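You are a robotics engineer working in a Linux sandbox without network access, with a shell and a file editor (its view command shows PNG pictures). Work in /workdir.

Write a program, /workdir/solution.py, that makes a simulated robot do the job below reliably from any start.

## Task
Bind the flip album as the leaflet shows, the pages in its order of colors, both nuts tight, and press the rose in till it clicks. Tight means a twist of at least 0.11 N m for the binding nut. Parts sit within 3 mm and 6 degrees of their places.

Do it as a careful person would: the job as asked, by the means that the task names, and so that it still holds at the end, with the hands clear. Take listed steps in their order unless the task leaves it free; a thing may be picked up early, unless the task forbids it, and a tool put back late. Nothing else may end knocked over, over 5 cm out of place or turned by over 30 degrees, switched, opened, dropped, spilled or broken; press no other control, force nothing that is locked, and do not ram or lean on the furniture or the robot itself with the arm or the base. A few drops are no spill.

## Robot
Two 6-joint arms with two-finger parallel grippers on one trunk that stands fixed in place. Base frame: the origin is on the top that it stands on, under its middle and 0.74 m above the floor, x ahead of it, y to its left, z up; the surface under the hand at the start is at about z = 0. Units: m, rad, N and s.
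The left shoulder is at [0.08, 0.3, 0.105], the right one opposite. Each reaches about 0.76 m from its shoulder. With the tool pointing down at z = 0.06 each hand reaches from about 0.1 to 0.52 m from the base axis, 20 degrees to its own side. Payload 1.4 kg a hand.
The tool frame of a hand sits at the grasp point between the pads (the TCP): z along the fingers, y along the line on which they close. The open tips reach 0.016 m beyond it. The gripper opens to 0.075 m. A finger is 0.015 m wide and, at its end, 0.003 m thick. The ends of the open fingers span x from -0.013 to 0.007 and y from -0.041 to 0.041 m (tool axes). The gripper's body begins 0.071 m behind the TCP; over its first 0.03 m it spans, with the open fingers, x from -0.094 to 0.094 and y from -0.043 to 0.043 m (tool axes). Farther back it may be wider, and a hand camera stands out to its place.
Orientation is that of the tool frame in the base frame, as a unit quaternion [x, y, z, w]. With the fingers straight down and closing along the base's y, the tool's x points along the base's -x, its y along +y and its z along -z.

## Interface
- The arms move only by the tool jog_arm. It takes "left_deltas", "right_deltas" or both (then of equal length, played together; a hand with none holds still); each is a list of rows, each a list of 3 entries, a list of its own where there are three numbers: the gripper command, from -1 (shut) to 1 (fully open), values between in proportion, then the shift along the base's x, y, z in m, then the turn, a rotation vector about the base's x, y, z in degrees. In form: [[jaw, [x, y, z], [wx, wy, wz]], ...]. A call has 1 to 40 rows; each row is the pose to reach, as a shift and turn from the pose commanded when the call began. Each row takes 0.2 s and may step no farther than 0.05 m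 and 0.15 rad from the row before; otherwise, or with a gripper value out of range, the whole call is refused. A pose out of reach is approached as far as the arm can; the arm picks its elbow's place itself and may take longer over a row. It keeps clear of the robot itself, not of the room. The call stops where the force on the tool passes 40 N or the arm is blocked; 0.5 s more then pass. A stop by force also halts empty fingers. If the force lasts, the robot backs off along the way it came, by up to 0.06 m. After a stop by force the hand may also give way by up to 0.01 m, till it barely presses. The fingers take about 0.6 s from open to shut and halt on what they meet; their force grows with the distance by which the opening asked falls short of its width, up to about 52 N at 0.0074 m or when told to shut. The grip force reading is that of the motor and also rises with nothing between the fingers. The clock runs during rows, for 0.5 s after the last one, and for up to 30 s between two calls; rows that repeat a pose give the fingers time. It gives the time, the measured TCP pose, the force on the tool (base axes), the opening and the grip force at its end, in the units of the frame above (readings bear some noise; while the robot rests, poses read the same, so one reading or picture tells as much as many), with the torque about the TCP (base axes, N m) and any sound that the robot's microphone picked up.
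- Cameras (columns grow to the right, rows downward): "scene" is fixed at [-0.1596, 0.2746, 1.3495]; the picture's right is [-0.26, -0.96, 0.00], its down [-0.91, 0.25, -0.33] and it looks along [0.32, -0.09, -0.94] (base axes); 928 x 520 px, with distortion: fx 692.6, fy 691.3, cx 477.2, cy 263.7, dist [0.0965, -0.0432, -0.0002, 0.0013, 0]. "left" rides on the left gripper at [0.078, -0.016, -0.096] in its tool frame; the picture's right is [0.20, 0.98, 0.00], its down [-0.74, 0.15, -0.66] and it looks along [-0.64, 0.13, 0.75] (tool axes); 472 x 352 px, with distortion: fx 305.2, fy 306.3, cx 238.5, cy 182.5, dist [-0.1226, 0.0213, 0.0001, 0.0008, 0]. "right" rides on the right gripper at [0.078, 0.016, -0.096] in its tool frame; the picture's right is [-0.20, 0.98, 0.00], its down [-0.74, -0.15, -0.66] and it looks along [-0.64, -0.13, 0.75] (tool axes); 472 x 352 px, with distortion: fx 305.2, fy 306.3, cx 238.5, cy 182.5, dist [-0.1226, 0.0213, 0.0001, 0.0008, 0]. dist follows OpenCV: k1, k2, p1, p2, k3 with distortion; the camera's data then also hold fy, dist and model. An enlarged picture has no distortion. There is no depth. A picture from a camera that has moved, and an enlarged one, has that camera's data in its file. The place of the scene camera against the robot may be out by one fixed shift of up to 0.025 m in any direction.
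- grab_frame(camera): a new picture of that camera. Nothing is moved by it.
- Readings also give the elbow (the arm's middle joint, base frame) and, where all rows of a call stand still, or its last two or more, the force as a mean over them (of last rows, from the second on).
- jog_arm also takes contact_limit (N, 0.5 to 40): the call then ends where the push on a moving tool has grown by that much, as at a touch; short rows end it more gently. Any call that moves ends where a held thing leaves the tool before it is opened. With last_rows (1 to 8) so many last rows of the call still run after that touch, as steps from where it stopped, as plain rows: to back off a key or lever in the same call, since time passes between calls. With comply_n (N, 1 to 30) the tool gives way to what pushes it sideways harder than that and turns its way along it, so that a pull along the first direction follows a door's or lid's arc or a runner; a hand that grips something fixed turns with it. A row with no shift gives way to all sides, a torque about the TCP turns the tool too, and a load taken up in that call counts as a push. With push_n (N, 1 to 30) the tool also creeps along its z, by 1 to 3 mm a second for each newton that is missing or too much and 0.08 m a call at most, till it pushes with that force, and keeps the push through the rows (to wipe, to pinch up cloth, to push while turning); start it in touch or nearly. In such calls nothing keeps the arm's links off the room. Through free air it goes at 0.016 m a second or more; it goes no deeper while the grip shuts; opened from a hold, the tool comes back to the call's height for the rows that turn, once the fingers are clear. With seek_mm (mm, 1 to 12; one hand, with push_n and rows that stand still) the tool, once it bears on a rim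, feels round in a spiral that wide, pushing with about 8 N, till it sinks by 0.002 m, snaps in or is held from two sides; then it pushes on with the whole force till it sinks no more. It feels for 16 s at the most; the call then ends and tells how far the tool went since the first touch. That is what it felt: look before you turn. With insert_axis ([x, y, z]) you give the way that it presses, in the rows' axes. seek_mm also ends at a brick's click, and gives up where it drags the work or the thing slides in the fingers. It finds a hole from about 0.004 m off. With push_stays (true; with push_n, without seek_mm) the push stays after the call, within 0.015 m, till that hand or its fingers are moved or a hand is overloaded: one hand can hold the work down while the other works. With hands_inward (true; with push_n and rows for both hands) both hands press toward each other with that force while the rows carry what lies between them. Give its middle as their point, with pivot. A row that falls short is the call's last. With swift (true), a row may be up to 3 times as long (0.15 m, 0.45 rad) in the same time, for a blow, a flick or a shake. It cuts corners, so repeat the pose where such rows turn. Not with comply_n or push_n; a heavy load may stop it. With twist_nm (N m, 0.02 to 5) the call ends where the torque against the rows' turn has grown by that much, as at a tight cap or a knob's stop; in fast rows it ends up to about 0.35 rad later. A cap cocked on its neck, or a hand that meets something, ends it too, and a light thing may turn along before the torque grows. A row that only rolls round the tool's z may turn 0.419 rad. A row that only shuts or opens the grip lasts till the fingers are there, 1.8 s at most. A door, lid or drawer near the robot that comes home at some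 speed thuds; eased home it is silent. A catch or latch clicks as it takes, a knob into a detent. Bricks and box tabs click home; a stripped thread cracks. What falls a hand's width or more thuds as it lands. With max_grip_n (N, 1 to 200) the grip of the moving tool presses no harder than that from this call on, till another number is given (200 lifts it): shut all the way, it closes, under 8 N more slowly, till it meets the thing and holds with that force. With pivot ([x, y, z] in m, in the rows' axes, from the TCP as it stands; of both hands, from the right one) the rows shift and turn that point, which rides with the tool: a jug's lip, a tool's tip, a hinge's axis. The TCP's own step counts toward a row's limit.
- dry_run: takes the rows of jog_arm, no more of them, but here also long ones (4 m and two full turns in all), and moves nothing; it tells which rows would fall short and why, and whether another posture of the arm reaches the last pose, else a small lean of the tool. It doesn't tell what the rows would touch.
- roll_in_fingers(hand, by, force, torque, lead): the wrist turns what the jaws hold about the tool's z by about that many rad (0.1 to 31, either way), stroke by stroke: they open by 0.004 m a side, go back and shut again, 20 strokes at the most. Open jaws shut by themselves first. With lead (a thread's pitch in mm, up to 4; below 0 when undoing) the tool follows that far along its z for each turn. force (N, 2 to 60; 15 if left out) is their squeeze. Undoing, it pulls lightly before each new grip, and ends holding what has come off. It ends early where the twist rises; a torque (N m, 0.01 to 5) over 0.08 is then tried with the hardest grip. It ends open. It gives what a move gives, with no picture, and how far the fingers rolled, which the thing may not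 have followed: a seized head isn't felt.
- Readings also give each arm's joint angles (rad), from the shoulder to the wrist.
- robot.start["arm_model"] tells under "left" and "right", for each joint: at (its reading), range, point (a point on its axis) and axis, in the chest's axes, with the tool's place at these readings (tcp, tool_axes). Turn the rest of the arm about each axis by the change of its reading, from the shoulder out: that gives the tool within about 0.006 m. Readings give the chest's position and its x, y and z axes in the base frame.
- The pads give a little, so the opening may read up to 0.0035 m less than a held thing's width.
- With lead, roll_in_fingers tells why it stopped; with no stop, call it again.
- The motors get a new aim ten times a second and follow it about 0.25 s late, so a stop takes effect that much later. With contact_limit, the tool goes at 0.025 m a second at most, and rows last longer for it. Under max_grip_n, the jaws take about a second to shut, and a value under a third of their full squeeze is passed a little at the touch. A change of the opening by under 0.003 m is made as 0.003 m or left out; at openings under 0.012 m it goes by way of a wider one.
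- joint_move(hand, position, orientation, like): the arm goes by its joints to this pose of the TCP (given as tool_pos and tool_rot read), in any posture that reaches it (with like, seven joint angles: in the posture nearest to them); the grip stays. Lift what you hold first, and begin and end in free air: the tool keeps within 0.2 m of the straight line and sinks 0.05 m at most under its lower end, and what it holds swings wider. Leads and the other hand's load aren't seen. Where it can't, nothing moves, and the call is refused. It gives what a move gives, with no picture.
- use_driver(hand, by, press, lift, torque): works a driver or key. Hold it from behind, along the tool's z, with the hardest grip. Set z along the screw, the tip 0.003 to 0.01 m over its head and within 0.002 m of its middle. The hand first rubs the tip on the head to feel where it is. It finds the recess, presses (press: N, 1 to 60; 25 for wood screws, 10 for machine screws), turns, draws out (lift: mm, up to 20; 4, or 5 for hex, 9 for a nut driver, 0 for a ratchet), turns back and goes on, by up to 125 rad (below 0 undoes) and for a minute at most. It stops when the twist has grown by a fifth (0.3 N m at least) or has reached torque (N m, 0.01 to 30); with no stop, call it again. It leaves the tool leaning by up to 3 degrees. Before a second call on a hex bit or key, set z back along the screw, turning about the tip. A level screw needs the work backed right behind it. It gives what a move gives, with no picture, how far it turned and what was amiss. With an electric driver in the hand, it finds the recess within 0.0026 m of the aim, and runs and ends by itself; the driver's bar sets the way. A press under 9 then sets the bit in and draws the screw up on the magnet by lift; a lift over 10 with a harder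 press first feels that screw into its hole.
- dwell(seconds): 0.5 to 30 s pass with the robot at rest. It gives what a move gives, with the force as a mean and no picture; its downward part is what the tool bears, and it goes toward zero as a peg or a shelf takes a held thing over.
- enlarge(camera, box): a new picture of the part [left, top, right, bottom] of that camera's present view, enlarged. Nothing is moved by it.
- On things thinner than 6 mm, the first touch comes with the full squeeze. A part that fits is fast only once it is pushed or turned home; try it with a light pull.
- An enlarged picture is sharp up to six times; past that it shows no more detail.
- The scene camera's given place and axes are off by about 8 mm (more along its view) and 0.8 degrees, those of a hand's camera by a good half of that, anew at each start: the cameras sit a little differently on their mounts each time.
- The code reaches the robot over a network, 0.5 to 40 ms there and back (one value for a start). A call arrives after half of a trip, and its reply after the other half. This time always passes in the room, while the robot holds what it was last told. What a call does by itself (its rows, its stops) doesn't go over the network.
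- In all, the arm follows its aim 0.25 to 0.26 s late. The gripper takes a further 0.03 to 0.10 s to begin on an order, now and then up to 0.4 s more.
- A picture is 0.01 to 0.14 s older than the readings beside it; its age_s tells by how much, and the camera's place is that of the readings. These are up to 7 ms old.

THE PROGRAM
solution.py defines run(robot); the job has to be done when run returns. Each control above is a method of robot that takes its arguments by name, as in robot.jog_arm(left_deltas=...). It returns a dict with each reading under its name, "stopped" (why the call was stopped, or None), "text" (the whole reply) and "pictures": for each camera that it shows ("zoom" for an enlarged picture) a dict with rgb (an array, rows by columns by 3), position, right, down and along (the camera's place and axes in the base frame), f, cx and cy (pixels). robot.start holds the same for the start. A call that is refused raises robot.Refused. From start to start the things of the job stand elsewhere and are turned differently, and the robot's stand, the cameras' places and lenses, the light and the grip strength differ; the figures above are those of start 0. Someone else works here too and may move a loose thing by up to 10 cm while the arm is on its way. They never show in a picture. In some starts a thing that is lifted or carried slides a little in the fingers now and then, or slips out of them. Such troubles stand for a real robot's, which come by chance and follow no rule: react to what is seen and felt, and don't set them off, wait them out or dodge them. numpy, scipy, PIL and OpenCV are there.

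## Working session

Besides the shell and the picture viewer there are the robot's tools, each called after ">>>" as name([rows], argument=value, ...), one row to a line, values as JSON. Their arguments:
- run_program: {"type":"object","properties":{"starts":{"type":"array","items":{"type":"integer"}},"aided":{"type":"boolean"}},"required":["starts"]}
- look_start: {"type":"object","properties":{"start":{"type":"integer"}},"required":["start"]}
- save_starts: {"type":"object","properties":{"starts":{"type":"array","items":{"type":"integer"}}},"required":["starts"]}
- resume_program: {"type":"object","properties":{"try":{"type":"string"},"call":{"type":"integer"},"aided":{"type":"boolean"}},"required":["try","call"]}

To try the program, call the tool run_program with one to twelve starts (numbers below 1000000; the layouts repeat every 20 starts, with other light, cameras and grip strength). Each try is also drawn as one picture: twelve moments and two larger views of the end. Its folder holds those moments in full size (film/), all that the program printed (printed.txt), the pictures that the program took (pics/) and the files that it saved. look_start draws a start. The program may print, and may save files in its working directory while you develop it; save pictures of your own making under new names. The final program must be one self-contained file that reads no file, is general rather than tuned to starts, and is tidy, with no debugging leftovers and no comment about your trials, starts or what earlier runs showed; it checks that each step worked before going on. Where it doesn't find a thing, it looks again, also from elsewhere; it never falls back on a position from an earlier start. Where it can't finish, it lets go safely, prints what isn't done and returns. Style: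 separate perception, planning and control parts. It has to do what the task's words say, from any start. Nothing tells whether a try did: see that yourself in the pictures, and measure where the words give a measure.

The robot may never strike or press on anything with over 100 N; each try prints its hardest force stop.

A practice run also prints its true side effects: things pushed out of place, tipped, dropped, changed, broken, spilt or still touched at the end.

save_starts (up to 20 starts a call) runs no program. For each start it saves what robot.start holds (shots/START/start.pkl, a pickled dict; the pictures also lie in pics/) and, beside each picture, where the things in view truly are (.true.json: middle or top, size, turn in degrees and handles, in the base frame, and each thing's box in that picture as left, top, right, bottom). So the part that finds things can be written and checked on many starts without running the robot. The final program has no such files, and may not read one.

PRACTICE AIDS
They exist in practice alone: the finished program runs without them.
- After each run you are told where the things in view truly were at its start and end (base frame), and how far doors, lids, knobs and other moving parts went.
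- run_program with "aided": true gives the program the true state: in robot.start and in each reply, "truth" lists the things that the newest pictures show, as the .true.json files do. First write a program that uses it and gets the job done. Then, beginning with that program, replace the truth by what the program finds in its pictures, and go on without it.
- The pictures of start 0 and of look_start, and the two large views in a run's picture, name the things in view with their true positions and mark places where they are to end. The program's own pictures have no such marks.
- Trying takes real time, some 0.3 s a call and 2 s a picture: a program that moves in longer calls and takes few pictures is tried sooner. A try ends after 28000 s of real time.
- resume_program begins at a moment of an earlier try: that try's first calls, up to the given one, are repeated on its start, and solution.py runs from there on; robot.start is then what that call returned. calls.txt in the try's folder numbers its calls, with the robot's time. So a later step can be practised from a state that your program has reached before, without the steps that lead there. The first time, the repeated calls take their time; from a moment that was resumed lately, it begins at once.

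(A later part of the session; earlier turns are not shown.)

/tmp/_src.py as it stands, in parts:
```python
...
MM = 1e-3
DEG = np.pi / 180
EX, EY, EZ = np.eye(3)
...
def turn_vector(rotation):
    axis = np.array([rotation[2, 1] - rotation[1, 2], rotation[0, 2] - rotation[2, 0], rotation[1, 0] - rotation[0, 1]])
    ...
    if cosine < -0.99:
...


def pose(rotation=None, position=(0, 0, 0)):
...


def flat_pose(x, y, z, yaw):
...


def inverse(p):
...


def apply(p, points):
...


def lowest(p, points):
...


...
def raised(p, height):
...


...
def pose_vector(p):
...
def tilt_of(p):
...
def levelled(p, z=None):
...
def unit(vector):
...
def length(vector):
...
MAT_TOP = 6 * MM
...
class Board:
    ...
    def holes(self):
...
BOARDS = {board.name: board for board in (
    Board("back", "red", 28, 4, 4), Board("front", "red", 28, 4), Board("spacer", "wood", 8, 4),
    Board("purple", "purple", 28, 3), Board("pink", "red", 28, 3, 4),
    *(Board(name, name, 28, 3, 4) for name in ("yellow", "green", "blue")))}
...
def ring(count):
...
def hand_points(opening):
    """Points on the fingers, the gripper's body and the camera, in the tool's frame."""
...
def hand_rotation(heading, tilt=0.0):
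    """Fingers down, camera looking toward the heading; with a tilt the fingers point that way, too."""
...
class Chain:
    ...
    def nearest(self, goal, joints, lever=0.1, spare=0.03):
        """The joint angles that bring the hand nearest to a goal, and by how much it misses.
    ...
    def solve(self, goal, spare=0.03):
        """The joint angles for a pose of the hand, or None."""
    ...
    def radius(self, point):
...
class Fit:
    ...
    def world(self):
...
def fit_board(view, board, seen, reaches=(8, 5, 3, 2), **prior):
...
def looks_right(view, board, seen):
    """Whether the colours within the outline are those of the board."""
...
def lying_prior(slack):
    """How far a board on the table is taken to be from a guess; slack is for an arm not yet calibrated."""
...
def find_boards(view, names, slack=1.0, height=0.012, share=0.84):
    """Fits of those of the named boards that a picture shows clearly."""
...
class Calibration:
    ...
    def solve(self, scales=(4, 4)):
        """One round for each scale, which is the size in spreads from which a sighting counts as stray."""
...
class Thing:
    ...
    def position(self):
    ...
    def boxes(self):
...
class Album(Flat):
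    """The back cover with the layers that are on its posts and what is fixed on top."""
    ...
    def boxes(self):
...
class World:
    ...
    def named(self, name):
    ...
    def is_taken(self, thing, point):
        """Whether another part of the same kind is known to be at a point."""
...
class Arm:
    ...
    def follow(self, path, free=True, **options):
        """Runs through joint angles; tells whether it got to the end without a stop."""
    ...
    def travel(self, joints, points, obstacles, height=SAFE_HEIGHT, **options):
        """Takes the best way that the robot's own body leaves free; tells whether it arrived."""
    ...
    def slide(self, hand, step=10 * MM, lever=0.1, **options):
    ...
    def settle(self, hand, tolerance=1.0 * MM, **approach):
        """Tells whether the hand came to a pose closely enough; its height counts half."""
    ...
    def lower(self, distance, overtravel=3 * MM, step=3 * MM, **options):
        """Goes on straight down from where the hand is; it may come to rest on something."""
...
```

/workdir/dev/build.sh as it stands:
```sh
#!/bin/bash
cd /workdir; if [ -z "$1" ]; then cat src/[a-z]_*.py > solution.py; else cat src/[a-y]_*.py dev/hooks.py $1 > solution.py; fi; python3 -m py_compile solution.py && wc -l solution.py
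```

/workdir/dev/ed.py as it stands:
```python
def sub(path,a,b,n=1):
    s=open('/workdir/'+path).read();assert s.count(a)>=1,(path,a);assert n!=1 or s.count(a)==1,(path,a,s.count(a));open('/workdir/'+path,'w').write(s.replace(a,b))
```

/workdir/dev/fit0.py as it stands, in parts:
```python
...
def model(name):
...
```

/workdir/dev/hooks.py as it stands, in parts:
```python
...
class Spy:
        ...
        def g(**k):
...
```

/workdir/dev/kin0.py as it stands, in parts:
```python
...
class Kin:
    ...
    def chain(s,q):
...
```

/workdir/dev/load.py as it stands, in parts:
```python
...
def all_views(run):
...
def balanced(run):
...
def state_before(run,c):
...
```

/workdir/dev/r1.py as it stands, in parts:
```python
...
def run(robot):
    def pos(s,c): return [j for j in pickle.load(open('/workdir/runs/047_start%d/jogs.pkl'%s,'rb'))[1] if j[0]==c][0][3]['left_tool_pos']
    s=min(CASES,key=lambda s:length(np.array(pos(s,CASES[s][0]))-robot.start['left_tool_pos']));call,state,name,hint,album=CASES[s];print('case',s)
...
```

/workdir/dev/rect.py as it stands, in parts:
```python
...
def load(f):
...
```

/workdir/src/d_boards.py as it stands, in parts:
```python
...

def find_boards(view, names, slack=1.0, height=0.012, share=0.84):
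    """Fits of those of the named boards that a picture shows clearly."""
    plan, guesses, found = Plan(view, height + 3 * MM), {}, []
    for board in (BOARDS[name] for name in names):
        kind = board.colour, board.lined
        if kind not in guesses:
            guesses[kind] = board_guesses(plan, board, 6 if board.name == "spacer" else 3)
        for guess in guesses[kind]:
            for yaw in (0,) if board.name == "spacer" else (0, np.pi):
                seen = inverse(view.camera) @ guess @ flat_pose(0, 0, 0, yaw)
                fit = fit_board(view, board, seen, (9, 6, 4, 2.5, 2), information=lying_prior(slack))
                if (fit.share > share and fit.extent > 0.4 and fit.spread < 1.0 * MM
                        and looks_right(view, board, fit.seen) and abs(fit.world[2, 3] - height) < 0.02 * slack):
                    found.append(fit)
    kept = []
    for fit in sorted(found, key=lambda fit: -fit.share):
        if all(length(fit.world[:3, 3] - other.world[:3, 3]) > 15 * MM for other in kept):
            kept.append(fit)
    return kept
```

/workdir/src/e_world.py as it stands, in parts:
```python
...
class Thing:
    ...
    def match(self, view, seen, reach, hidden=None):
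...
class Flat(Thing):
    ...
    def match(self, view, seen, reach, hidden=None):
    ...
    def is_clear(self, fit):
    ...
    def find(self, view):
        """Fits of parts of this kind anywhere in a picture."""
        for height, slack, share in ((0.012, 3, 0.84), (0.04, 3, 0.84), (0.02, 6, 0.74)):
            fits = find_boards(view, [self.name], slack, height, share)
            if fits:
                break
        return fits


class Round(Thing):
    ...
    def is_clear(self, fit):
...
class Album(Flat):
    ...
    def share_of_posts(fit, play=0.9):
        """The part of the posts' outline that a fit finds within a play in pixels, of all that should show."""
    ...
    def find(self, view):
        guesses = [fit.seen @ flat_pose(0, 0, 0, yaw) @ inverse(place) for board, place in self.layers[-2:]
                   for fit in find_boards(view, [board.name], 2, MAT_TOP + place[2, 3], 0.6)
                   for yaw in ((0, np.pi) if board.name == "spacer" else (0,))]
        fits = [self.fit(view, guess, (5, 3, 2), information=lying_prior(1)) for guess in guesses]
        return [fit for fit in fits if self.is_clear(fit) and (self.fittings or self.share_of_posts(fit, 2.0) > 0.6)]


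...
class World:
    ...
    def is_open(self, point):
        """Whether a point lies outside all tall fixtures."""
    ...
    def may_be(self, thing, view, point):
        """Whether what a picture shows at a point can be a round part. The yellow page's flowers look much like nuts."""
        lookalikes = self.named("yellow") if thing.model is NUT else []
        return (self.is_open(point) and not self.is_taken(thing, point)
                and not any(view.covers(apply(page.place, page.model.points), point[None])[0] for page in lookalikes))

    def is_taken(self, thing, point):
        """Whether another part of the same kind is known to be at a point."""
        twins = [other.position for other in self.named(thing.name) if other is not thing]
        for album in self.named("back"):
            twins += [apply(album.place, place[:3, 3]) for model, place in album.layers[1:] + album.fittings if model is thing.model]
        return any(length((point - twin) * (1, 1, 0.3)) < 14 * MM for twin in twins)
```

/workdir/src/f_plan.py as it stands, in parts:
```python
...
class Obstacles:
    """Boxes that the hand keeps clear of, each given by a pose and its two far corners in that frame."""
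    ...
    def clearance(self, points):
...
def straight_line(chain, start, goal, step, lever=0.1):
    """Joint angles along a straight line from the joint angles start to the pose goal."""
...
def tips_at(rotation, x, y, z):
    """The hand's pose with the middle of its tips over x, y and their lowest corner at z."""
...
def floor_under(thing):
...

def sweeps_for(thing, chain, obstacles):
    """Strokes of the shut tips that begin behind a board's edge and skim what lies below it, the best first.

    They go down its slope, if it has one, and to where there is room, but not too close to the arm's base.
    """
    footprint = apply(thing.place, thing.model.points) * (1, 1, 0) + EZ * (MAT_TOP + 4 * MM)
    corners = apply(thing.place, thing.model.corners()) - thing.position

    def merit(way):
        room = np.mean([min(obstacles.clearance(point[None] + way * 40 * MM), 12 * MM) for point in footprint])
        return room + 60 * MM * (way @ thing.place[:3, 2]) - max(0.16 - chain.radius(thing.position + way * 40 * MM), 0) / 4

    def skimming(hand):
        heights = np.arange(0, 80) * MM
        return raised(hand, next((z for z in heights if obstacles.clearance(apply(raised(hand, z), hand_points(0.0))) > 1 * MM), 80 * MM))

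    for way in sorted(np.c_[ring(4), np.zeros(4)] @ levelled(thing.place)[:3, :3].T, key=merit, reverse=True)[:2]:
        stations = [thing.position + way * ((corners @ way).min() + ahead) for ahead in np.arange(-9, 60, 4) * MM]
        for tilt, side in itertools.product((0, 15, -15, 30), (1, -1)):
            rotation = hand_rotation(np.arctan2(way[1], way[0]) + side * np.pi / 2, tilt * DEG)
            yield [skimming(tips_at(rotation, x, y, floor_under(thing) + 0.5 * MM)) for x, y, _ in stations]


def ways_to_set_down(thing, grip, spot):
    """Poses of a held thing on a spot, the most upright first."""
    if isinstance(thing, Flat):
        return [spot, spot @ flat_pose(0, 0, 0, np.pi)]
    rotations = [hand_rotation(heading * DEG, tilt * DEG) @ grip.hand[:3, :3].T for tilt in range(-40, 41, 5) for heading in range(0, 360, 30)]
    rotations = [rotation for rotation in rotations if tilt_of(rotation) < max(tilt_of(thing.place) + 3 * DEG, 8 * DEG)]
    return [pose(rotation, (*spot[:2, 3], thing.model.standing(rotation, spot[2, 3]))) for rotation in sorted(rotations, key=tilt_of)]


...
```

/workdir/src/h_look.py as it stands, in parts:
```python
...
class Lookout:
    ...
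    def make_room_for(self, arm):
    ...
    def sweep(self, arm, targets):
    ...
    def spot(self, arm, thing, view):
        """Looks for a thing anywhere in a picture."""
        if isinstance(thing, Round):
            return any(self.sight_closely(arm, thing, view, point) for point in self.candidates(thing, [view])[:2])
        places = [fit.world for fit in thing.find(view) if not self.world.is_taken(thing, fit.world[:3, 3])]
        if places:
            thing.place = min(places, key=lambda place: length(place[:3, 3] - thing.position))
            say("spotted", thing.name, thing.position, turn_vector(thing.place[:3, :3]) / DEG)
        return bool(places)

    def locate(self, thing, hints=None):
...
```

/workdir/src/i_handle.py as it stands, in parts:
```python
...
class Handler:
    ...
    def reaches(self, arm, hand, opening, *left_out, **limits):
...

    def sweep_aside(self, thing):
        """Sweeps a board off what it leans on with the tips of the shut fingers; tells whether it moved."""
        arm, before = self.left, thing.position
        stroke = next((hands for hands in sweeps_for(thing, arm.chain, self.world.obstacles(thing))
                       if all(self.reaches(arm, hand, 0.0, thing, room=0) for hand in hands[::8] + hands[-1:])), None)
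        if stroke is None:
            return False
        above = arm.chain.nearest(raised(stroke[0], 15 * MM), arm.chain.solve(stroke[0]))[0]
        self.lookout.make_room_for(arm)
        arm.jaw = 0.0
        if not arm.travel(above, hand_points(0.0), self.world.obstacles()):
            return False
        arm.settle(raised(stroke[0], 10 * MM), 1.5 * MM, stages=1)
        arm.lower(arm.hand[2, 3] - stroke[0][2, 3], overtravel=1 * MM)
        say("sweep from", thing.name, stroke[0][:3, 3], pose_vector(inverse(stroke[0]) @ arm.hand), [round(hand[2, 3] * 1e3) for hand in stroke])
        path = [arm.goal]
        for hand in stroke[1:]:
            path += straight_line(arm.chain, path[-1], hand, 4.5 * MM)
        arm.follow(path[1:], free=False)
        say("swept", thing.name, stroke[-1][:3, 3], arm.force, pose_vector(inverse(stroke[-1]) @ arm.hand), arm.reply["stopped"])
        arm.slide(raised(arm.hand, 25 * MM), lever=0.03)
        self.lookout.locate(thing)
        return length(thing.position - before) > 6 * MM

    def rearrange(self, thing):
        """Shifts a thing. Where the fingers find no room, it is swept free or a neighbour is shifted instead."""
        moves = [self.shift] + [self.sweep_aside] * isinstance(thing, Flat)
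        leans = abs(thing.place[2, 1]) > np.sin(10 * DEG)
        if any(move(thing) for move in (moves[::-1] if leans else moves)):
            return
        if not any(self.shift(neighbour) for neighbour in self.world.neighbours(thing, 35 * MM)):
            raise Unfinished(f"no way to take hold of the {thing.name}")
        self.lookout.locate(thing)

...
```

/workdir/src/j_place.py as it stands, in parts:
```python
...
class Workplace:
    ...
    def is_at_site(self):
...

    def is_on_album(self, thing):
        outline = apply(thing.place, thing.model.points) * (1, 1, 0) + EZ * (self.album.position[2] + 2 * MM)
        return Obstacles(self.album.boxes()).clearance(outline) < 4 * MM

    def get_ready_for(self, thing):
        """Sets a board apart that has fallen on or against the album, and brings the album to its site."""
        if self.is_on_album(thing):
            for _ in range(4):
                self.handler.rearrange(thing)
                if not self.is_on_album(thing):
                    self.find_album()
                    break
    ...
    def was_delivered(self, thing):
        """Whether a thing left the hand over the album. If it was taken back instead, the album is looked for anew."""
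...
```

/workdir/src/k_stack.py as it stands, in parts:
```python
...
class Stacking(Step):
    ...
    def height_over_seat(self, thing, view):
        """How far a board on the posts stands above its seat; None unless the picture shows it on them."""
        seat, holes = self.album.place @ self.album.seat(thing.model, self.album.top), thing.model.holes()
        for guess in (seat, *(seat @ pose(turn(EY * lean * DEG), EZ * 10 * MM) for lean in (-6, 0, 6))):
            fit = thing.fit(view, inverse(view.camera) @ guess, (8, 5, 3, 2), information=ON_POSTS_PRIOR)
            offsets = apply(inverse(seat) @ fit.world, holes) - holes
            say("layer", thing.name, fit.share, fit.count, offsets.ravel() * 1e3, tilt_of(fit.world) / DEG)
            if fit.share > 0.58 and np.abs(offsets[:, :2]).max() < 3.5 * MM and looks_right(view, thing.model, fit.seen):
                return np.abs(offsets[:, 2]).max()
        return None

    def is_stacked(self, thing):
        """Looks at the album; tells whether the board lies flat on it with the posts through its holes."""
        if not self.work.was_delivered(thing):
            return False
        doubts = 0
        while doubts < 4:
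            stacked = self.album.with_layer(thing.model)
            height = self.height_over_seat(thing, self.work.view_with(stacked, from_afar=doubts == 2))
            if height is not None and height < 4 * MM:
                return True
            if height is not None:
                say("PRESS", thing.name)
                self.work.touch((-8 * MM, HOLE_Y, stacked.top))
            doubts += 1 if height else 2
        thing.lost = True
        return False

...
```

```bash
cd /workdir; python3 dev/show.py runs/060_start173 470 428 433 453 468 479 523
```

```text
(no output)
```

View /workdir/v/a.png

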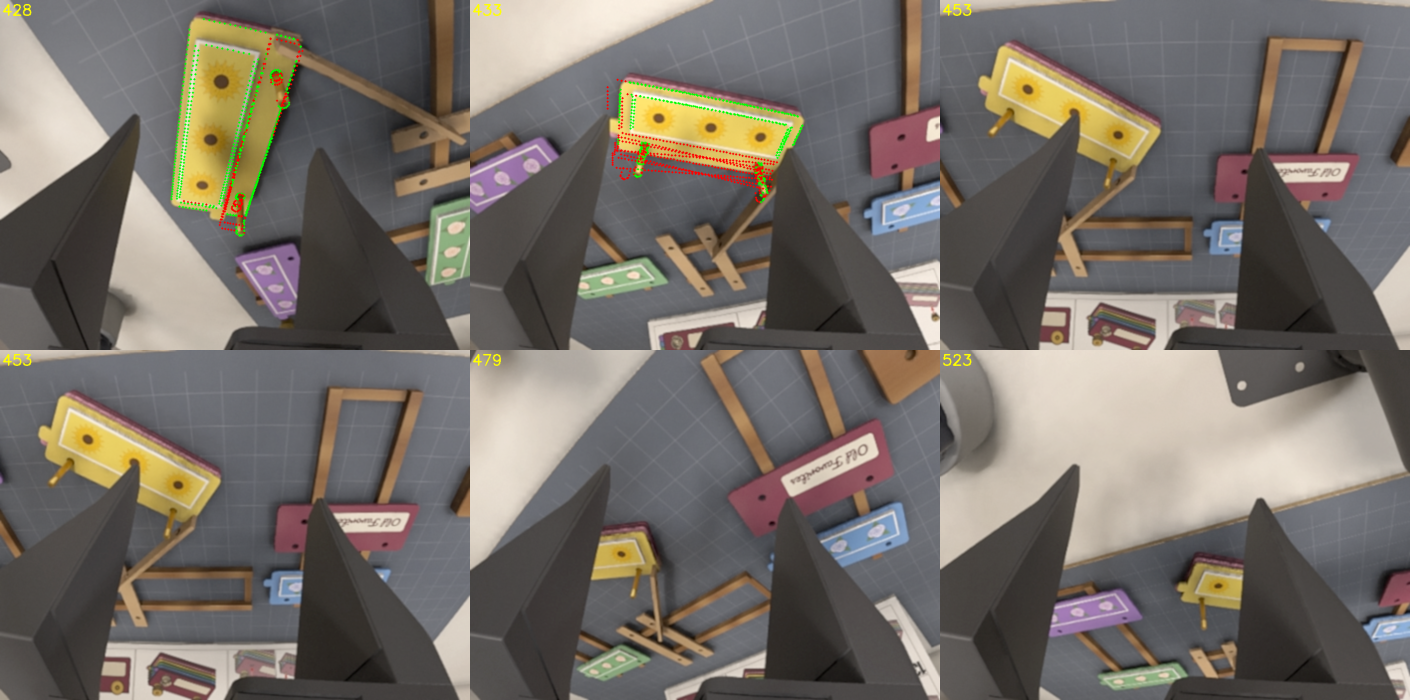

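```bash
cd /workdir; cat > dev/t60.py <<'E'
exec(open('/workdir/dev/load.py').read())
def say(*a): pass
def show(run,name,calls):
    get=balanced('runs/'+run)
    for c in calls:
        v=get(c)
        for height,slack,share in ((0.012,3,.6),(0.04,3,.6),(0.02,6,.6),(.055,3,.6)):
            for f in find_boards(v,[name],slack,height,share):
                m=f.matches;g=np.bincount(m.groups,f.good)/np.maximum(np.bincount(m.groups,m.expected),1)
                print(run,c,height,slack,'%.2f ext %.2f'%(f.share,f.extent),f.world[:3,3]*1e3,turn_vector(f.world[:3,:3])/DEG,g.round(1))
show('060_start171','blue',(584,589,594,599))
show('060_start173','spacer',(453,479,523,908))
E
python3 dev/t60.py
```

```text
060_start171 584 0.055 3 0.61 ext 0.44 [307.04 207.44  48.66] [   7.12  -11.67 -112.92] [0.9 1.  0.2 1.  0.  0.6 0.4 0.3 0.3 0.9 0.  0.4 0.4 0.9]
060_start171 599 0.055 3 0.60 ext 0.50 [307.26 206.98  47.85] [   7.52  -14.89 -113.52] [1.  1.  0.8 0.3 0.4 0.3 0.6 0.2 0.9 0.4 0.  0.6 0.9 0.5]
060_start173 453 0.012 3 0.74 ext 0.55 [271.68 327.23   2.42] [-34.49  -5.98  -3.18] [1.  1.  1.  0.  0.1 0. ]
060_start173 453 0.04 3 0.75 ext 0.54 [270.14 325.12   8.91] [-35.55  -7.08  -4.05] [1.  1.  1.  0.  0.1 0. ]
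060_start173 453 0.04 3 0.67 ext 0.70 [357.72 205.67  41.72] [14.47 15.29 89.41] [1.  0.9 0.  1.  0.5 0.1]
060_start173 453 0.02 6 0.75 ext 0.54 [270.17 324.99   9.43] [-36.3   -8.19  -4.89] [1.  1.  1.  0.  0.1 0. ]
060_start173 453 0.02 6 0.67 ext 0.74 [376.86 206.93  22.67] [-3.55 -4.53 91.34] [1.  0.8 0.  1.  0.4 0.3]
060_start173 453 0.055 3 0.75 ext 0.47 [263.38 316.4   36.01] [-40.23  -8.09  -5.28] [1.  1.  1.  0.  0.1 0. ]
060_start173 453 0.055 3 0.69 ext 0.71 [358.19 205.7   41.27] [14.42 15.07 89.48] [1.  0.9 0.  1.  0.6 0.1]
060_start173 479 0.04 3 0.99 ext 0.99 [407.02 115.04  30.83] [-0.    3.16 -3.61] [1.  1.  1.  1.  1.  0.9]
060_start173 479 0.055 3 0.61 ext 0.74 [348.89 233.21  54.24] [14.31 21.88 82.66] [0.9 0.9 0.8 1.  0.1 0.1]
060_start173 479 0.055 3 0.61 ext 0.75 [373.35 147.76  52.79] [ 3.4   1.88 -2.03] [0.9 0.9 0.  1.  0.2 0.6]
060_start173 523 0.04 3 1.00 ext 0.58 [390.    97.01  32.34] [ 3.97  1.93 -0.09] [1. 1. 1. 0. 1. 0.]
060_start173 523 0.055 3 1.00 ext 0.58 [371.56 101.61  41.3 ] [ 7.74  2.91 -0.82] [1. 1. 1. 0. 1. 0.]
060_start173 908 0.012 3 0.74 ext 0.56 [252.42 439.9    0.57] [  1.47  27.6  166.24] [1.  1.  0.8 0.  0.1 0. ]
060_start173 908 0.012 3 0.60 ext 0.75 [406.01 150.36   0.79] [13.58  4.96 99.53] [1.  1.  0.  0.7 0.3 0.1]
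060_start173 908 0.04 3 0.72 ext 0.46 [226.57 420.36  27.03] [ -0.41  32.66 163.  ] [1.  1.  0.8 0.  0.1 0. ]
060_start173 908 0.02 6 0.77 ext 0.56 [244.74 430.98  11.79] [  5.49  30.27 169.  ] [1.  1.  1.  0.  0.1 0. ]
060_start173 908 0.055 3 0.96 ext 0.60 [271.68 170.91  30.69] [-0.54 -0.3  59.69] [1.  1.  1.  1.  0.  0.9]
```

```bash
cd /workdir; cat > dev/t60.py <<'E'
exec(open('/workdir/dev/load.py').read())
def say(*a): pass
def show(run,name,calls):
    get=balanced('runs/'+run);board=BOARDS[name]
    for c in calls:
        v=get(c)
        for height,slack,share in ((0.02,6,.5),(0.05,6,.5),(.07,6,.5)):
            t=time.time()
            for f in find_boards(v,[name],slack,height,share):
                g=fit_board(v,board,f.seen,(9,6,4,2.5,2),information=lying_prior(slack))
                print(run,c,height,slack,'%.2f ext %.2f'%(f.share,f.extent),f.world[:3,3]*1e3,turn_vector(f.world[:3,:3])/DEG,'again %.2f'%g.share,g.world[:3,3]*1e3,tilt_of(g.world)/DEG,'%.1fs'%(time.time()-t))
show('060_start171','blue',(584,589,594,599,604,609))
E
python3 dev/t60.py; python3 - <<'E'
import pickle
R=pickle.load(open('/workdir/runs/060_start171/record.pkl','rb'))
print([t for r in R if r['call']==589 for t in r['truth'] if 'blue' in t['name']])
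E
```

```text
060_start171 584 0.05 6 0.99 ext 0.83 [303.78 208.92  48.1 ] [  20.27  -30.05 -109.51] again 0.99 [303.79 208.92  48.09] 30.858355054390124 0.3s
060_start171 594 0.07 6 1.00 ext 0.87 [302.18 208.22  48.64] [  19.76  -29.97 -109.9 ] again 1.00 [302.16 208.28  48.75] 30.41027123416757 0.2s
060_start171 599 0.05 6 0.72 ext 0.43 [304.99 208.03  46.94] [  16.09  -27.64 -111.73] again 0.99 [303.4  209.05  48.11] 31.074564806324567 0.3s
060_start171 599 0.07 6 0.61 ext 0.51 [301.94 209.84  54.48] [   5.46  -10.14 -113.41] again 0.99 [303.4  209.06  48.12] 31.046663660868234 0.3s
060_start171 604 0.05 6 0.57 ext 0.49 [306.28 208.04  48.17] [  -0.69   -6.38 -114.95] again 1.00 [303.52 209.38  48.52] 30.684916822392445 0.3s
060_start171 604 0.07 6 1.00 ext 0.98 [303.52 209.38  48.52] [  20.05  -30.02 -109.55] again 1.00 [303.52 209.38  48.52] 30.733779202831794 0.3s
060_start171 609 0.05 6 1.00 ext 0.82 [302.97 209.56  48.36] [  20.84  -30.58 -109.21] again 1.00 [302.93 209.58  48.42] 31.400416122171716 0.3s
[]
```

```bash
cd /workdir; python3 - <<'E'
import pickle
R=pickle.load(open('/workdir/runs/060_start171/record.pkl','rb'))
for c in (584,589,594):
  for r in R:
    if r['call']==c:
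        print(c,[(t['name'],t['centre'],t.get('tilt'),t.get('colour',t.get('color'))) for t in r['truth'] if 'page' in t['name']][:3])
print([t for r in R if r['call']==589 for t in r['truth']][:1])
E
ls runs | grep -c . ; ls -d runs/047*; du -sh runs; df -h /workdir | tail -1
```

```text
584 [('album page', [0.275, 0.169, 0.018], 0, None), ('album page', [0.275, 0.169, 0.025], 0, None), ('album page', [0.273, 0.17, 0.032], 0, None)]
589 [('album page', [0.275, 0.169, 0.018], 0, None), ('album page', [0.275, 0.169, 0.025], 0, None), ('album page', [0.273, 0.17, 0.032], 0, None)]
594 [('album page', [0.275, 0.169, 0.018], 0, None), ('album page', [0.275, 0.169, 0.025], 0, None), ('album page', [0.273, 0.17, 0.032], 0, None)]
[{'name': 'back cover', 'centre': [0.276, 0.173, 0.033], 'size': [0.13, 0.056, 0.053], 'yaw': -121.0, 'tilt': 0, 'foot_top_z': [0.006, 0.059]}]
151
runs/047_start120
runs/047_start121
runs/047_start122
runs/047_start123
runs/047_start124
runs/047_start125
runs/047_start126
runs/047_start127
runs/047_start128
runs/047_start129
runs/047_start130
runs/047_start131
3.3G	runs
/dev/vda        252G  4.8G   77G   6% /
```

```bash
cd /workdir; cp -r src bak/src_07; python3 - <<'E'
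exec(open('/workdir/dev/ed.py').read())
sub('src/d_boards.py','''                seen = inverse(view.camera) @ guess @ flat_pose(0, 0, 0, yaw)
                fit = fit_board(view, board, seen, (9, 6, 4, 2.5, 2), information=lying_prior(slack))
                if (fit.share''','''                seen = inverse(view.camera) @ guess @ flat_pose(0, 0, 0, yaw)
                for _ in range(rounds):
                    fit = fit_board(view, board, seen, (9, 6, 4, 2.5, 2), information=lying_prior(slack))
                    seen = fit.seen
                    if not 0.45 < fit.share < 0.95:
                        break
                if (fit.share''')
sub('src/d_boards.py','''def find_boards(view, names, slack=1.0, height=0.012, share=0.84):
    """Fits of those of the named boards that a picture shows clearly."""''','''def find_boards(view, names, slack=1.0, height=0.012, share=0.84, rounds=1):
    """Fits of those of the named boards that a picture shows clearly. A board that leans takes more rounds."""''')
E
cat > dev/t61.py <<'E'
exec(open('/workdir/dev/load.py').read())
import re
def say(*a): pass
KIND={'spacer':'spacer','front':'front cover'}
out=[]
runs=sorted(glob.glob('runs/047_*')+glob.glob('runs/060_*'))[int(sys.argv[1])::2]
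for run in runs:
    L=[l for l in open(run+'/log.txt') if ' dry ' not in l];get=None
    calls=[r['call'] for r,f in all_views(run) if 'zoom' not in f]
    for i,l in enumerate(L):
        w=l.split()
        if len(w)>2 and w[1]=='LETGO' and w[2] not in('nut','rose','back'):
            name,c0=w[2],int(w[0][1:]);end=next((int(m.split()[0][1:]) for m in L[i+1:] if re.search(' grip | sweep from|checkpoint| dragg',m)),10**6)
            get=get or balanced(run)
            try: W=state_before(run,c0).lookout.world
            except Exception as e: print(run,e);continue
            thing=max(W.named(name),key=lambda t:t.position[1])
            for c in [c for c in calls if c0<c<end][:6]:
                v=get(c);T=[t for t in v.rec['truth'] if KIND.get(name,'album page') in t['name']]
                rows=[]
                for k,(height,slack,rounds) in enumerate(((0.012,3,1),(0.04,3,1),(0.02,6,1),(0.02,6,3),(0.06,6,3))):
                    for f in find_boards(v,[name],slack,height,.7,rounds):
                        p=f.world[:3,3];d=min([(length((np.array(t['centre'])-p)[:2]),t['centre'][2],t['tilt']) for t in T],default=(1,0,0))
                        rows.append(dict(k=k,share=f.share,extent=f.extent,place=f.world,eye=v.camera[:3,3],d=d,taken=W.is_taken(thing,p),twins=[o.position for o in W.named(name) if o is not thing]))
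                out.append((run,name,c0,c,rows))
pickle.dump(out,open('/tmp/t61_%s.pkl'%sys.argv[1],'wb'))
E
(python3 dev/t61.py 0 & python3 dev/t61.py 1; wait) 2>&1 | tail
```

```text
Traceback (most recent call last):
  File "/workdir/dev/t61.py", line 13, in <module>
    name,c0=w[2],int(w[0][1:]);end=next((int(m.split()[0][1:]) for m in L[i+1:] if re.search(' grip | sweep from|checkpoint| dragg',m)),10**6)
                                   ~~~~^^^^^^^^^^^^^^^^^^^^^^^^^^^^^^^^^^^^^^^^^^^^^^^^^^^^^^^^^^^^^^^^^^^^^^^^^^^^^^^^^^^^^^^^^^^^^^^^^^^^^^^
  File "/workdir/dev/t61.py", line 13, in <genexpr>
    name,c0=w[2],int(w[0][1:]);end=next((int(m.split()[0][1:]) for m in L[i+1:] if re.search(' grip | sweep from|checkpoint| dragg',m)),10**6)
                                         ~~~^^^^^^^^^^^^^^^^^^
ValueError: invalid literal for int() with base 10: 'rip'
```

```bash
cd /workdir; sed -i "s/if ' dry ' not in l\];get=None/if ' dry ' not in l and re.match(r'c\\\\d',l)];get=None/" dev/t61.py; grep -n "re.match" dev/t61.py; time (python3 dev/t61.py 0 & python3 dev/t61.py 1; wait) 2>&1 | tail; cat > dev/t62.py <<'E'
import pickle,numpy as np,collections
O=[x for k in '01' for x in pickle.load(open('/tmp/t61_%s.pkl'%k,'rb'))]
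def taken_ray(r):
    p=r['place'][:3,3];s=p-r['eye']
    return r['taken'] or any(np.linalg.norm((p+s*(t[2]-p[2])/s[2]-t)[:2])<.009 for t in r['twins'])
for title,passes,ray in (('old',((0,.84),(1,.84),(2,.74)),0),('old+ray',((0,.84),(1,.84),(2,.74)),1),('new.84',((0,.84),(1,.84),(3,.84),(4,.84)),1),('new.8',((0,.84),(1,.84),(3,.8),(4,.8)),1),('new.76',((0,.84),(1,.84),(3,.76),(4,.76)),1)):
    first={};wrong=[];n=0
    for run,name,c0,c,rows in O:
        first.setdefault((run,c0,name),None)
        for k,sh in passes:
            R=[r for r in rows if r['k']==k and r['share']>sh and not (taken_ray(r) if ray else r['taken'])]
            if R: break
        for r in R:
            ok=r['d'][0]<.02
            n+=ok
            if not ok: wrong.append((run[5:],name,c,round(r['share'],2),round(r['d'][0]*1e3),round(r['place'][2,3]*1e3)))
            elif first[run,c0,name] is None: first[run,c0,name]=c
    print(title,'views ok',n,'drops',len(first),'unfound',[(k[0][5:],k[1],k[2]) for k,v in first.items() if v is None],'\n   wrong',wrong)
E
python3 dev/t62.py
```

```text
8:    L=[l for l in open(run+'/log.txt') if ' dry ' not in l and re.match(r'c\d',l)];get=None
old views ok 218 drops 90 unfound [('047_start130', 486, 'purple'), ('060_start176', 192, 'pink'), ('060_start178', 229, 'pink'), ('060_start180', 373, 'green'), ('047_start121', 550, 'spacer'), ('060_start171', 571, 'blue'), ('060_start173', 421, 'spacer')] 
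   wrong [('060_start170', 'spacer', 415, 0.87, 145, 5), ('060_start170', 'spacer', 625, 0.87, 171, 0), ('060_start170', 'spacer', 628, 0.92, 119, -15), ('060_start174', 'spacer', 149, 0.75, 46, 9), ('060_start174', 'spacer', 152, 1.0, 39, 35), ('047_start121', 'spacer', 247, 0.77, 90, 30), ('047_start121', 'spacer', 250, 0.8, 114, 12), ('047_start121', 'green', 371, 0.99, 24, 17), ('047_start121', 'green', 374, 1.0, 21, 14), ('047_start121', 'blue', 473, 0.86, 21, 14), ('047_start121', 'spacer', 557, 0.76, 58, 1), ('047_start121', 'spacer', 561, 0.79, 173, 16), ('047_start121', 'spacer', 576, 0.85, 118, 38), ('047_start121', 'purple', 640, 1.0, 20, 17), ('047_start131', 'spacer', 503, 0.76, 54, 22), ('060_start171', 'spacer', 380, 0.95, 33, 31), ('060_start173', 'spacer', 433, 1.0, 25, 25), ('060_start173', 'spacer', 439, 0.76, 174, 2), ('060_start173', 'spacer', 439, 0.75, 216, 17), ('060_start173', 'spacer', 445, 0.75, 127, -1), ('060_start177', 'spacer', 237, 0.76, 49, 6), ('060_start181', 'pink', 188, 0.86, 20, 15)]
old+ray views ok 218 drops 90 unfound [('047_start130', 486, 'purple'), ('060_start176', 192, 'pink'), ('060_start178', 229, 'pink'), ('060_start180', 373, 'green'), ('047_start121', 550, 'spacer'), ('060_start171', 571, 'blue'), ('060_start173', 421, 'spacer')] 
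   wrong [('060_start170', 'spacer', 415, 0.87, 145, 5), ('060_start170', 'spacer', 625, 0.87, 171, 0), ('060_start170', 'spacer', 628, 0.92, 119, -15), ('060_start174', 'spacer', 149, 0.75, 46, 9), ('047_start121', 'spacer', 247, 0.77, 90, 30), ('047_start121', 'spacer', 250, 0.8, 114, 12), ('047_start121', 'green', 371, 0.99, 24, 17), ('047_start121', 'green', 374, 1.0, 21, 14), ('047_start121', 'blue', 473, 0.86, 21, 14), ('047_start121', 'spacer', 557, 0.76, 58, 1), ('047_start121', 'spacer', 561, 0.79, 173, 16), ('047_start121', 'spacer', 576, 0.85, 118, 38), ('047_start121', 'purple', 640, 1.0, 20, 17), ('047_start131', 'spacer', 503, 0.76, 54, 22), ('060_start173', 'spacer', 439, 0.76, 174, 2), ('060_start173', 'spacer', 439, 0.75, 216, 17), ('060_start173', 'spacer', 445, 0.75, 127, -1), ('060_start177', 'spacer', 237, 0.76, 49, 6), ('060_start181', 'pink', 188, 0.86, 20, 15)]
new.84 views ok 231 drops 90 unfound [('047_start130', 486, 'purple'), ('060_start176', 192, 'pink'), ('060_start178', 229, 'pink'), ('060_start173', 421, 'spacer')] 
   wrong [('060_start170', 'spacer', 415, 0.87, 145, 5), ('060_start170', 'spacer', 620, 0.85, 45, -15), ('060_start170', 'spacer', 625, 0.88, 173, -5), ('060_start170', 'spacer', 628, 0.92, 119, -15), ('047_start121', 'spacer', 233, 0.88, 22, 25), ('047_start121', 'green', 371, 0.99, 24, 17), ('047_start121', 'green', 374, 1.0, 21, 14), ('047_start121', 'blue', 473, 0.86, 21, 14), ('047_start121', 'spacer', 576, 0.85, 115, 41), ('047_start121', 'purple', 640, 1.0, 20, 17), ('060_start181', 'pink', 188, 0.86, 20, 15)]
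new.8 views ok 238 drops 90 unfound [('060_start176', 192, 'pink'), ('060_start178', 229, 'pink'), ('060_start173', 421, 'spacer')] 
   wrong [('060_start170', 'spacer', 415, 0.87, 145, 5), ('060_start170', 'spacer', 620, 0.85, 45, -15), ('060_start170', 'spacer', 625, 0.88, 173, -5), ('060_start170', 'spacer', 628, 0.92, 119, -15), ('047_start121', 'spacer', 233, 0.88, 22, 25), ('047_start121', 'spacer', 250, 0.81, 113, 11), ('047_start121', 'green', 371, 0.99, 24, 17), ('047_start121', 'green', 374, 1.0, 21, 14), ('047_start121', 'blue', 473, 0.86, 21, 14), ('047_start121', 'spacer', 561, 0.84, 173, 18), ('047_start121', 'spacer', 576, 0.85, 115, 41), ('047_start121', 'purple', 640, 1.0, 20, 17), ('060_start173', 'spacer', 445, 0.83, 92, 71), ('060_start181', 'pink', 188, 0.86, 20, 15)]
new.76 views ok 239 drops 90 unfound [('060_start176', 192, 'pink'), ('060_start178', 229, 'pink'), ('060_start173', 421, 'spacer')] 
   wrong [('047_start130', 'spacer', 227, 0.79, 53, 20), ('060_start170', 'spacer', 415, 0.87, 145, 5), ('060_start170', 'spacer', 620, 0.85, 45, -15), ('060_start170', 'spacer', 625, 0.88, 173, -5), ('060_start170', 'spacer', 628, 0.92, 119, -15), ('047_start121', 'spacer', 233, 0.88, 22, 25), ('047_start121', 'spacer', 247, 0.76, 90, 34), ('047_start121', 'spacer', 250, 0.81, 113, 11), ('047_start121', 'green', 371, 0.99, 24, 17), ('047_start121', 'green', 374, 1.0, 21, 14), ('047_start121', 'blue', 473, 0.86, 21, 14), ('047_start121', 'spacer', 561, 0.84, 173, 18), ('047_start121', 'spacer', 576, 0.85, 115, 41), ('047_start121', 'purple', 640, 1.0, 20, 17), ('060_start173', 'spacer', 445, 0.83, 92, 71), ('060_start181', 'pink', 188, 0.86, 20, 15)]
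real	3m35.848s
user	5m41.667s
sys	0m1.127s
```

```bash
cd /workdir; python3 - <<'E'
exec(open('/workdir/dev/ed.py').read())
sub('src/e_world.py','''        """Fits of parts of this kind anywhere in a picture."""
        for height, slack, share in ((0.012, 3, 0.84), (0.04, 3, 0.84), (0.02, 6, 0.74)):
            fits = find_boards(view, [self.name], slack, height, share)
            if fits:
                break
        return fits
''','''        """Fits of parts of this kind anywhere in a picture, the level ones first. Only its holes tell a spacer from a rail."""
        for search in ((3, 0.012), (3, 0.04), (6, 0.02, 0.8, 3), (6, 0.06, 0.8, 3)):
            yield [fit for fit in find_boards(view, [self.name], *search)
                   if self.name != "spacer" or np.bincount(fit.matches.groups, fit.good)[-2:].max() > 8]
''')
sub('src/e_world.py','''        return [fit for fit in fits if self.is_clear(fit) and (self.fittings or self.share_of_posts(fit, 2.0) > 0.6)]''',
'''        yield [fit for fit in fits if self.is_clear(fit) and (self.fittings or self.share_of_posts(fit, 2.0) > 0.6)]''')
sub('src/e_world.py','''        return (self.is_open(point) and not self.is_taken(thing, point)
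''','''        return (self.is_open(point) and not self.is_taken(thing, view, point)
''')
sub('src/e_world.py','''    def is_taken(self, thing, point):
        """Whether another part of the same kind is known to be at a point."""
        twins = [other.position for other in self.named(thing.name) if other is not thing]
''','''    def is_taken(self, thing, view, point):
        """Whether another part of the same kind is known to be at a point, or to show in its place."""
        twins, sight = [other.position for other in self.named(thing.name) if other is not thing], unit(point - view.camera[:3, 3])
        if any(length(np.cross(twin - point, sight)) < 7 * MM for twin in twins):
            return True
''')
sub('src/h_look.py','''        places = [fit.world for fit in thing.find(view) if not self.world.is_taken(thing, fit.world[:3, 3])]
        if places:
            thing.place = min(places, key=lambda place: length(place[:3, 3] - thing.position))
            say("spotted", thing.name, thing.position, turn_vector(thing.place[:3, :3]) / DEG)
        return bool(places)
''','''        for fits in thing.find(view):
            places = [fit.world for fit in fits if not self.world.is_taken(thing, view, fit.world[:3, 3])]
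            if places:
                thing.place = min(places, key=lambda place: length(place[:3, 3] - thing.position))
                say("spotted", thing.name, thing.position, turn_vector(thing.place[:3, :3]) / DEG)
                return True
        return False
''')
sub('src/h_look.py','''not self.world.is_taken(thing, fit.world[:3, 3])]
            if own:''','''not self.world.is_taken(thing, fit.view, fit.world[:3, 3])]
            if own:''')
E
cat > dev/t61.py <<'E'
exec(open('/workdir/dev/load.py').read())
import re
def say(*a): pass
KIND={'spacer':'spacer','front':'front cover'}
runs=sorted(glob.glob('runs/047_*')+glob.glob('runs/060_*'))[int(sys.argv[1])::2];n=0
for run in runs:
    L=[l for l in open(run+'/log.txt') if ' dry ' not in l and re.match(r'c\d',l)];get=None
    calls=[r['call'] for r,f in all_views(run) if 'zoom' not in f]
    for i,l in enumerate(L):
        w=l.split()
        if len(w)>2 and w[1]=='LETGO' and w[2] not in('nut','rose','back'):
            name,c0=w[2],int(w[0][1:]);end=next((int(m.split()[0][1:]) for m in L[i+1:] if re.search(' grip | sweep from|checkpoint| dragg',m)),10**6)
            get=get or balanced(run)
            look=state_before(run,c0).lookout;W=look.world
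            thing=max(W.named(name),key=lambda t:t.position[1]);hint=np.array([float(x) for x in re.findall(r'-?[\d.]+',l[l.index('['):])]);found=0
            for c in [c for c in calls if c0<c<end][:6]:
                v=get(c);T=[t for t in v.rec['truth'] if KIND.get(name,'album page') in t['name']];thing.place=pose(None,hint)
                if look.spot(None,thing,v):
                    d=min([length((np.array(t['centre'])-thing.position)[:2]) for t in T],default=1)
                    if d>.026: print('wrong',run,name,c,thing.position*1e3,d)
                    else: found+=1;n+=1
            if not found: print('unfound',run,name,c0)
print('ok',n)
E
time (python3 dev/t61.py 0 & python3 dev/t61.py 1; wait) 2>&1 | tail -20
```

```text
unfound runs/047_start128 pink 155
wrong runs/060_start170 spacer 628 [355.19   7.46 -15.24] 0.11925740115354452
unfound runs/060_start176 pink 192
unfound runs/060_start178 pink 229
unfound runs/060_start180 spacer 353
ok 83
unfound runs/060_start173 spacer 421
ok 160
real	1m29.153s
user	2m21.673s
sys	0m0.487s
```

```bash
cd /workdir; python3 - <<'E'
import pickle,numpy as np
np.set_printoptions(suppress=True,precision=3,linewidth=200)
J=pickle.load(open('runs/060_start172/jogs.pkl','rb'))[1]
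for j in J:
    if 572<=j[0]<=578:
        r=j[3];rows=j[2].get('left_deltas');print(j[0],len(rows),np.array(rows[-1][1])*1e3,np.array(rows[-1][2]),'->',r['left_tool_pos'],r['left_wrist_force'],r['left_wrist_torque'],r['left_joint angles'])
        if j[0]==576: print(np.array([x[1] for x in rows])*1e3)
E
```

```text
572 17 [ 45.044 -19.51  -77.673] [ -0.2    -3.092 -90.23 ] -> [0.2476, 0.171, 0.0642] [0.9, 0.2, 2.2] [0.07, 0.09, -0.04] [0.768, -0.138, 0.0, 2.192, 1.068, 1.538, -1.372]
573 3 [0.084 0.577 3.985] [-0.574  0.291  0.979] -> [0.247, 0.1706, 0.0669] [0.8, 0.5, 1.9] [0.0, 0.06, -0.07] [0.764, -0.141, 0.0, 2.182, 1.08, 1.529, -1.367]
574 2 [ 0.316  0.048 -7.497] [ 0.023 -0.501  0.066] -> [0.247, 0.171, 0.0601] [-1.1, 0.3, 0.4] [-0.03, 0.07, -0.03] [0.766, -0.138, 0.0, 2.208, 1.047, 1.532, -1.365]
575 4 [-0.154  0.09  -9.937] [ 0.     0.001 -0.   ] -> [0.2475, 0.1699, 0.0503] [0.9, 0.5, 1.0] [0.0, 0.07, -0.02] [0.766, -0.126, 0.0, 2.238, 1.004, 1.532, -1.363]
576 23 [-58.433  38.714 -27.678] [-0.358 -0.15   0.098] -> [0.2028, 0.2018, 0.0241] [0.4, 0.3, 0.9] [0.0, -0.16, -0.05] [0.843, -0.384, 0.0, 2.538, 0.897, 1.564, -1.297]
[[ -1.649   1.33    3.655]
 [ -2.786   2.047   0.31 ]
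 [ -3.925   2.765  -3.036]
 [ -5.064   3.483  -6.381]
 [ -6.674   4.811 -14.076]
 [ -7.419   5.289 -18.269]
 [ -8.164   5.768 -22.462]
 [ -8.909   6.247 -26.656]
 [ -9.655   6.727 -30.849]
 [-14.312  10.182 -27.408]
 [-17.696  12.377 -27.434]
 [-21.081  14.573 -27.459]
 [-24.468  16.768 -27.483]
 [-27.857  18.963 -27.506]
 [-31.246  21.158 -27.528]
 [-34.638  23.353 -27.55 ]
 [-38.031  25.547 -27.571]
 [-41.426  27.742 -27.59 ]
 [-44.823  29.936 -27.61 ]
 [-48.222  32.131 -27.628]
 [-51.623  34.325 -27.645]
 [-55.027  36.52  -27.662]
 [-58.433  38.714 -27.678]]
577 4 [ 18.418 -11.442  35.993] [-2.431 -4.705 -1.268] -> [0.2054, 0.2003, 0.0515] [0.3, 0.0, -2.0] [-0.09, 0.02, 0.03] [0.84, -0.426, 0.0, 2.45, 1.011, 1.566, -1.309]
```

```bash
cd /workdir; python3 - <<'E'
exec(open('/workdir/dev/ed.py').read())
s=open('src/f_plan.py').read()
a=s.index('def sweeps_for');b=s.index('def ways_to_set_down')
s=s[:a]+'''def ways_to_sweep(thing, chain, obstacles):
    """Level directions in which to sweep a board, the best first.

    They go down its slope, unless that is so steep that it would jam, to where there is room, and not too close to the arm's base.
    """
    footprint = apply(thing.place, thing.model.points) * (1, 1, 0) + EZ * (MAT_TOP + 4 * MM)

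    def merit(way):
        room = np.mean([min(obstacles.clearance(point[None] + way * 40 * MM), 12 * MM) for point in footprint])
        return room + 60 * MM * (way @ thing.place[:3, 2]) - max(0.16 - chain.radius(thing.position + way * 40 * MM), 0) / 4

    ways = np.c_[ring(4), np.zeros(4)] @ levelled(thing.place)[:3, :3].T
    return sorted((way for way in ways if -0.2 < way @ thing.place[:3, 2] < 0.62), key=merit, reverse=True)


def sweeps_for(thing, way, obstacles):
    """Strokes of the shut tips that get down behind a board's edge and skim what lies below it."""
    corners = apply(thing.place, thing.model.corners()[4:])
    edge = corners[np.argsort(corners @ way)[:2]].mean(0)
    stations = [edge + way * ahead for ahead in np.arange(-9, 60, 4) * MM]

    def skimming(hand):
        heights = np.arange(0, 80) * MM
        return raised(hand, next((z for z in heights if obstacles.clearance(apply(raised(hand, z), hand_points(0.0))) > 1 * MM), 80 * MM))

    for tilt, side in itertools.product((0, 15, -15, 30), (1, -1)):
        rotation = hand_rotation(np.arctan2(way[1], way[0]) + side * np.pi / 2, tilt * DEG)
        stroke = [skimming(tips_at(rotation, x, y, floor_under(thing) + 0.5 * MM)) for x, y, _ in stations]
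        if min(lowest(hand, hand_points(0.0)) for hand in stroke[:3]) < edge[2] - 1 * MM:
            yield stroke


'''+s[b:]
open('src/f_plan.py','w').write(s)
s=open('src/i_handle.py').read()
a=s.index('    def sweep_aside');b=s.index('    def rearrange')
s=s[:a]+'''    def sweep(self, stroke):
        """Leads the left hand's shut fingers through a row of poses; tells whether they got there."""
        arm = self.left
        above = arm.chain.nearest(raised(stroke[0], 15 * MM), arm.chain.solve(stroke[0]))[0]
        self.lookout.make_room_for(arm)
        arm.jaw = 0.0
        if not arm.travel(above, hand_points(0.0), self.world.obstacles()):
            return False
        arm.settle(raised(stroke[0], 10 * MM), 1.5 * MM, stages=1)
        arm.lower(arm.hand[2, 3] - stroke[0][2, 3], overtravel=1 * MM)
        say("sweep from", stroke[0][:3, 3], pose_vector(inverse(stroke[0]) @ arm.hand), [round(hand[2, 3] * 1e3) for hand in stroke])
        path = [arm.goal]
        for hand in stroke[1:]:
            path += straight_line(arm.chain, path[-1], hand, 4.5 * MM)
        arm.follow(path[1:], free=False)
        say("swept", stroke[-1][:3, 3], arm.force, pose_vector(inverse(stroke[-1]) @ arm.hand), arm.reply["stopped"])
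        arm.slide(raised(arm.hand, 25 * MM), lever=0.03)
        return True

    def sweep_aside(self, thing):
        """Sweeps a board off what it leans on or lies close to; tells whether it moved."""
        before, obstacles = thing.position, self.world.obstacles(thing)
        for way in ways_to_sweep(thing, self.left.chain, obstacles)[:3]:
            stroke = next((hands for hands in sweeps_for(thing, way, obstacles)
                           if all(self.reaches(self.left, hand, 0.0, thing, room=0) for hand in hands[::8] + hands[-1:])), None)
            if stroke is not None and self.sweep(stroke):
                self.lookout.locate(thing)
                if length(thing.position - before) > 10 * MM:
                    return True
        return False

'''+s[b:]
open('src/i_handle.py','w').write(s)
sub('src/j_place.py','''    def is_on_album(self, thing):
        outline = apply(thing.place, thing.model.points) * (1, 1, 0) + EZ * (self.album.position[2] + 2 * MM)
        return Obstacles(self.album.boxes()).clearance(outline) < 4 * MM

    def get_ready_for(self, thing):
        """Sets a board apart that has fallen on or against the album, and brings the album to its site."""
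        if self.is_on_album(thing):
            for _ in range(4):
''','''    def is_on_album(self, thing):
        """Whether a thing lies on or against the album, or where that is to go."""
        outline = apply(thing.place, thing.model.points) * (1, 1, 0) + EZ * (MAT_TOP + 2 * MM)
        albums = [Album(levelled(self.album.place, MAT_TOP))] + [Album(self.site)] * (not self.is_at_site())
        return Obstacles([box for album in albums for box in album.boxes()]).clearance(outline) < 4 * MM

    def get_ready_for(self, thing):
        """Sets a board apart that has fallen on or against the album, and brings the album to its site."""
        if self.is_on_album(thing):
            for _ in range(6):
''')
sub('src/k_stack.py','''            if fit.share > 0.58 and np.abs(offsets[:, :2]).max() < 3.5 * MM and looks_right(view, thing.model, fit.seen):
''','''            if (fit.share > (0.75 if thing.lost else 0.58) and looks_right(view, thing.model, fit.seen)
                    and np.abs(offsets[:, :2]).max() < 3.5 * MM and offsets[:, 2].mean() > -2.4 * MM):
''')
sub('src/k_stack.py','''        """Looks at the album; tells whether the board lies flat on it with the posts through its holes."""
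        if not self.work.was_delivered(thing):
            return False
        doubts = 0
        while doubts < 4:
''','''        """Looks at the album; tells whether the board lies flat on it with the posts through its holes.

        A board that has slipped may lie just beside the posts, which only the close look tells.
        """
        if not self.work.was_delivered(thing):
            return False
        doubts = 0
        while doubts < (2 if thing.lost else 4):
''')
E
grep -n "is_on_album" src/*.py; sed -n '/def get_ready_for/,/self.set_up()/p' src/j_place.py
```

```text
src/j_place.py:65:    def is_on_album(self, thing):
src/j_place.py:73:        if self.is_on_album(thing):
src/j_place.py:76:                if not self.is_on_album(thing):
    def get_ready_for(self, thing):
        """Sets a board apart that has fallen on or against the album, and brings the album to its site."""
        if self.is_on_album(thing):
            for _ in range(6):
                self.handler.rearrange(thing)
                if not self.is_on_album(thing):
                    self.find_album()
                    break
        self.set_up()
```

```bash
cd /workdir; grep -n "c38[89]\|c390" runs/047_start120/log.txt | head -4; grep -n "^55[789] \|^ *55[789]" runs/060_start175/calls.txt | cut -c1-120; python3 - <<'E'
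s=open('/workdir/dev/r1.py').read()
a=s.index('CASES=');b=s.index('def run')
s=s[:a]+'''CASES={'060_start175':(559,546,'front',(0.1933,0.1591),None),'060_start172':(548,535,'spacer',(0.2372,0.1781),None),
       '060_start171':(572,560,'blue',(0.2406,0.192),None),'060_start170':(485,471,'green',(0.2253,0.2018),None),'060_start180':(354,342,'spacer',(0.2373,0.2354),None),
       '047_start120':(390,379,'blue',(0.2166,0.2429),None),'047_start122':(192,176,'pink',(0.2136,0.2028),None),'047_start127':(312,299,'yellow',(0.2095,0.1964),None)}
'''+s[b:]
s=s.replace('047_start%d','%s')
open('/workdir/dev/r1.py','w').write(s)
E
cat dev/r1.py | tail -16; dev/build.sh dev/r1.py; ls runs/060_start175 | head -20
```

```text
137:c390 LETGO blue 13 14 [0.2166 0.2429 0.0704]
138:c390 SETBACK blue 0.0648 [0.2166 0.2429 0.0704]
557:557 685.9 s dry_run
558:558 689.5 s jog_arm
559:559 694.6 s jog_arm
def run(robot):
    def pos(s,c): return [j for j in pickle.load(open('/workdir/runs/%s/jogs.pkl'%s,'rb'))[1] if j[0]==c][0][3]['left_tool_pos']
    s=min(CASES,key=lambda s:length(np.array(pos(s,CASES[s][0]))-robot.start['left_tool_pos']));call,state,name,hint,album=CASES[s];print('case',s)
    def body(job):
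        CALLS[0]=call
        for a in job.arms: a.gains=np.ones(3,np.float32);a.note(robot.start);a.lose_aim();a.held=None
        w=job.work;a=w.arm;a.parked=False;job.arms[1].parked=length(job.arms[1].joints-job.arms[1].chain.rest)<.2
        if album: w.album.place=flat_pose(album[0],album[1],MAT_TOP,album[2]*DEG)
        t=max(w.world.named(name),key=lambda t:t.position[1]);t.place=flat_pose(*hint,.07,0);t.lost=True
        w.handler.let_go(a,FULL_OPENING,10*MM)
        st=Stacking(w)
        try:
            assert not st.is_stacked(t)
            w.handler.bring(t,lambda g:st.seat_for(t,g) is not None,lambda g:st.thread(t,g),lambda:st.is_stacked(t),lambda:w.get_ready_for(t));print('RECOVERED')
        finally: job.withdraw()
    resumed(robot,'/workdir/runs/%s/state_%d.pkl'%(s,state),body)
2755 solution.py
calls.txt
film
film.png
jogs.pkl
log.txt
pics
printed.txt
record.pkl
solution.py
state_0.pkl
state_126.pkl
state_233.pkl
state_280.pkl
state_362.pkl
state_390.pkl
state_417.pkl
state_446.pkl
state_473.pkl
state_499.pkl
state_524.pkl
```

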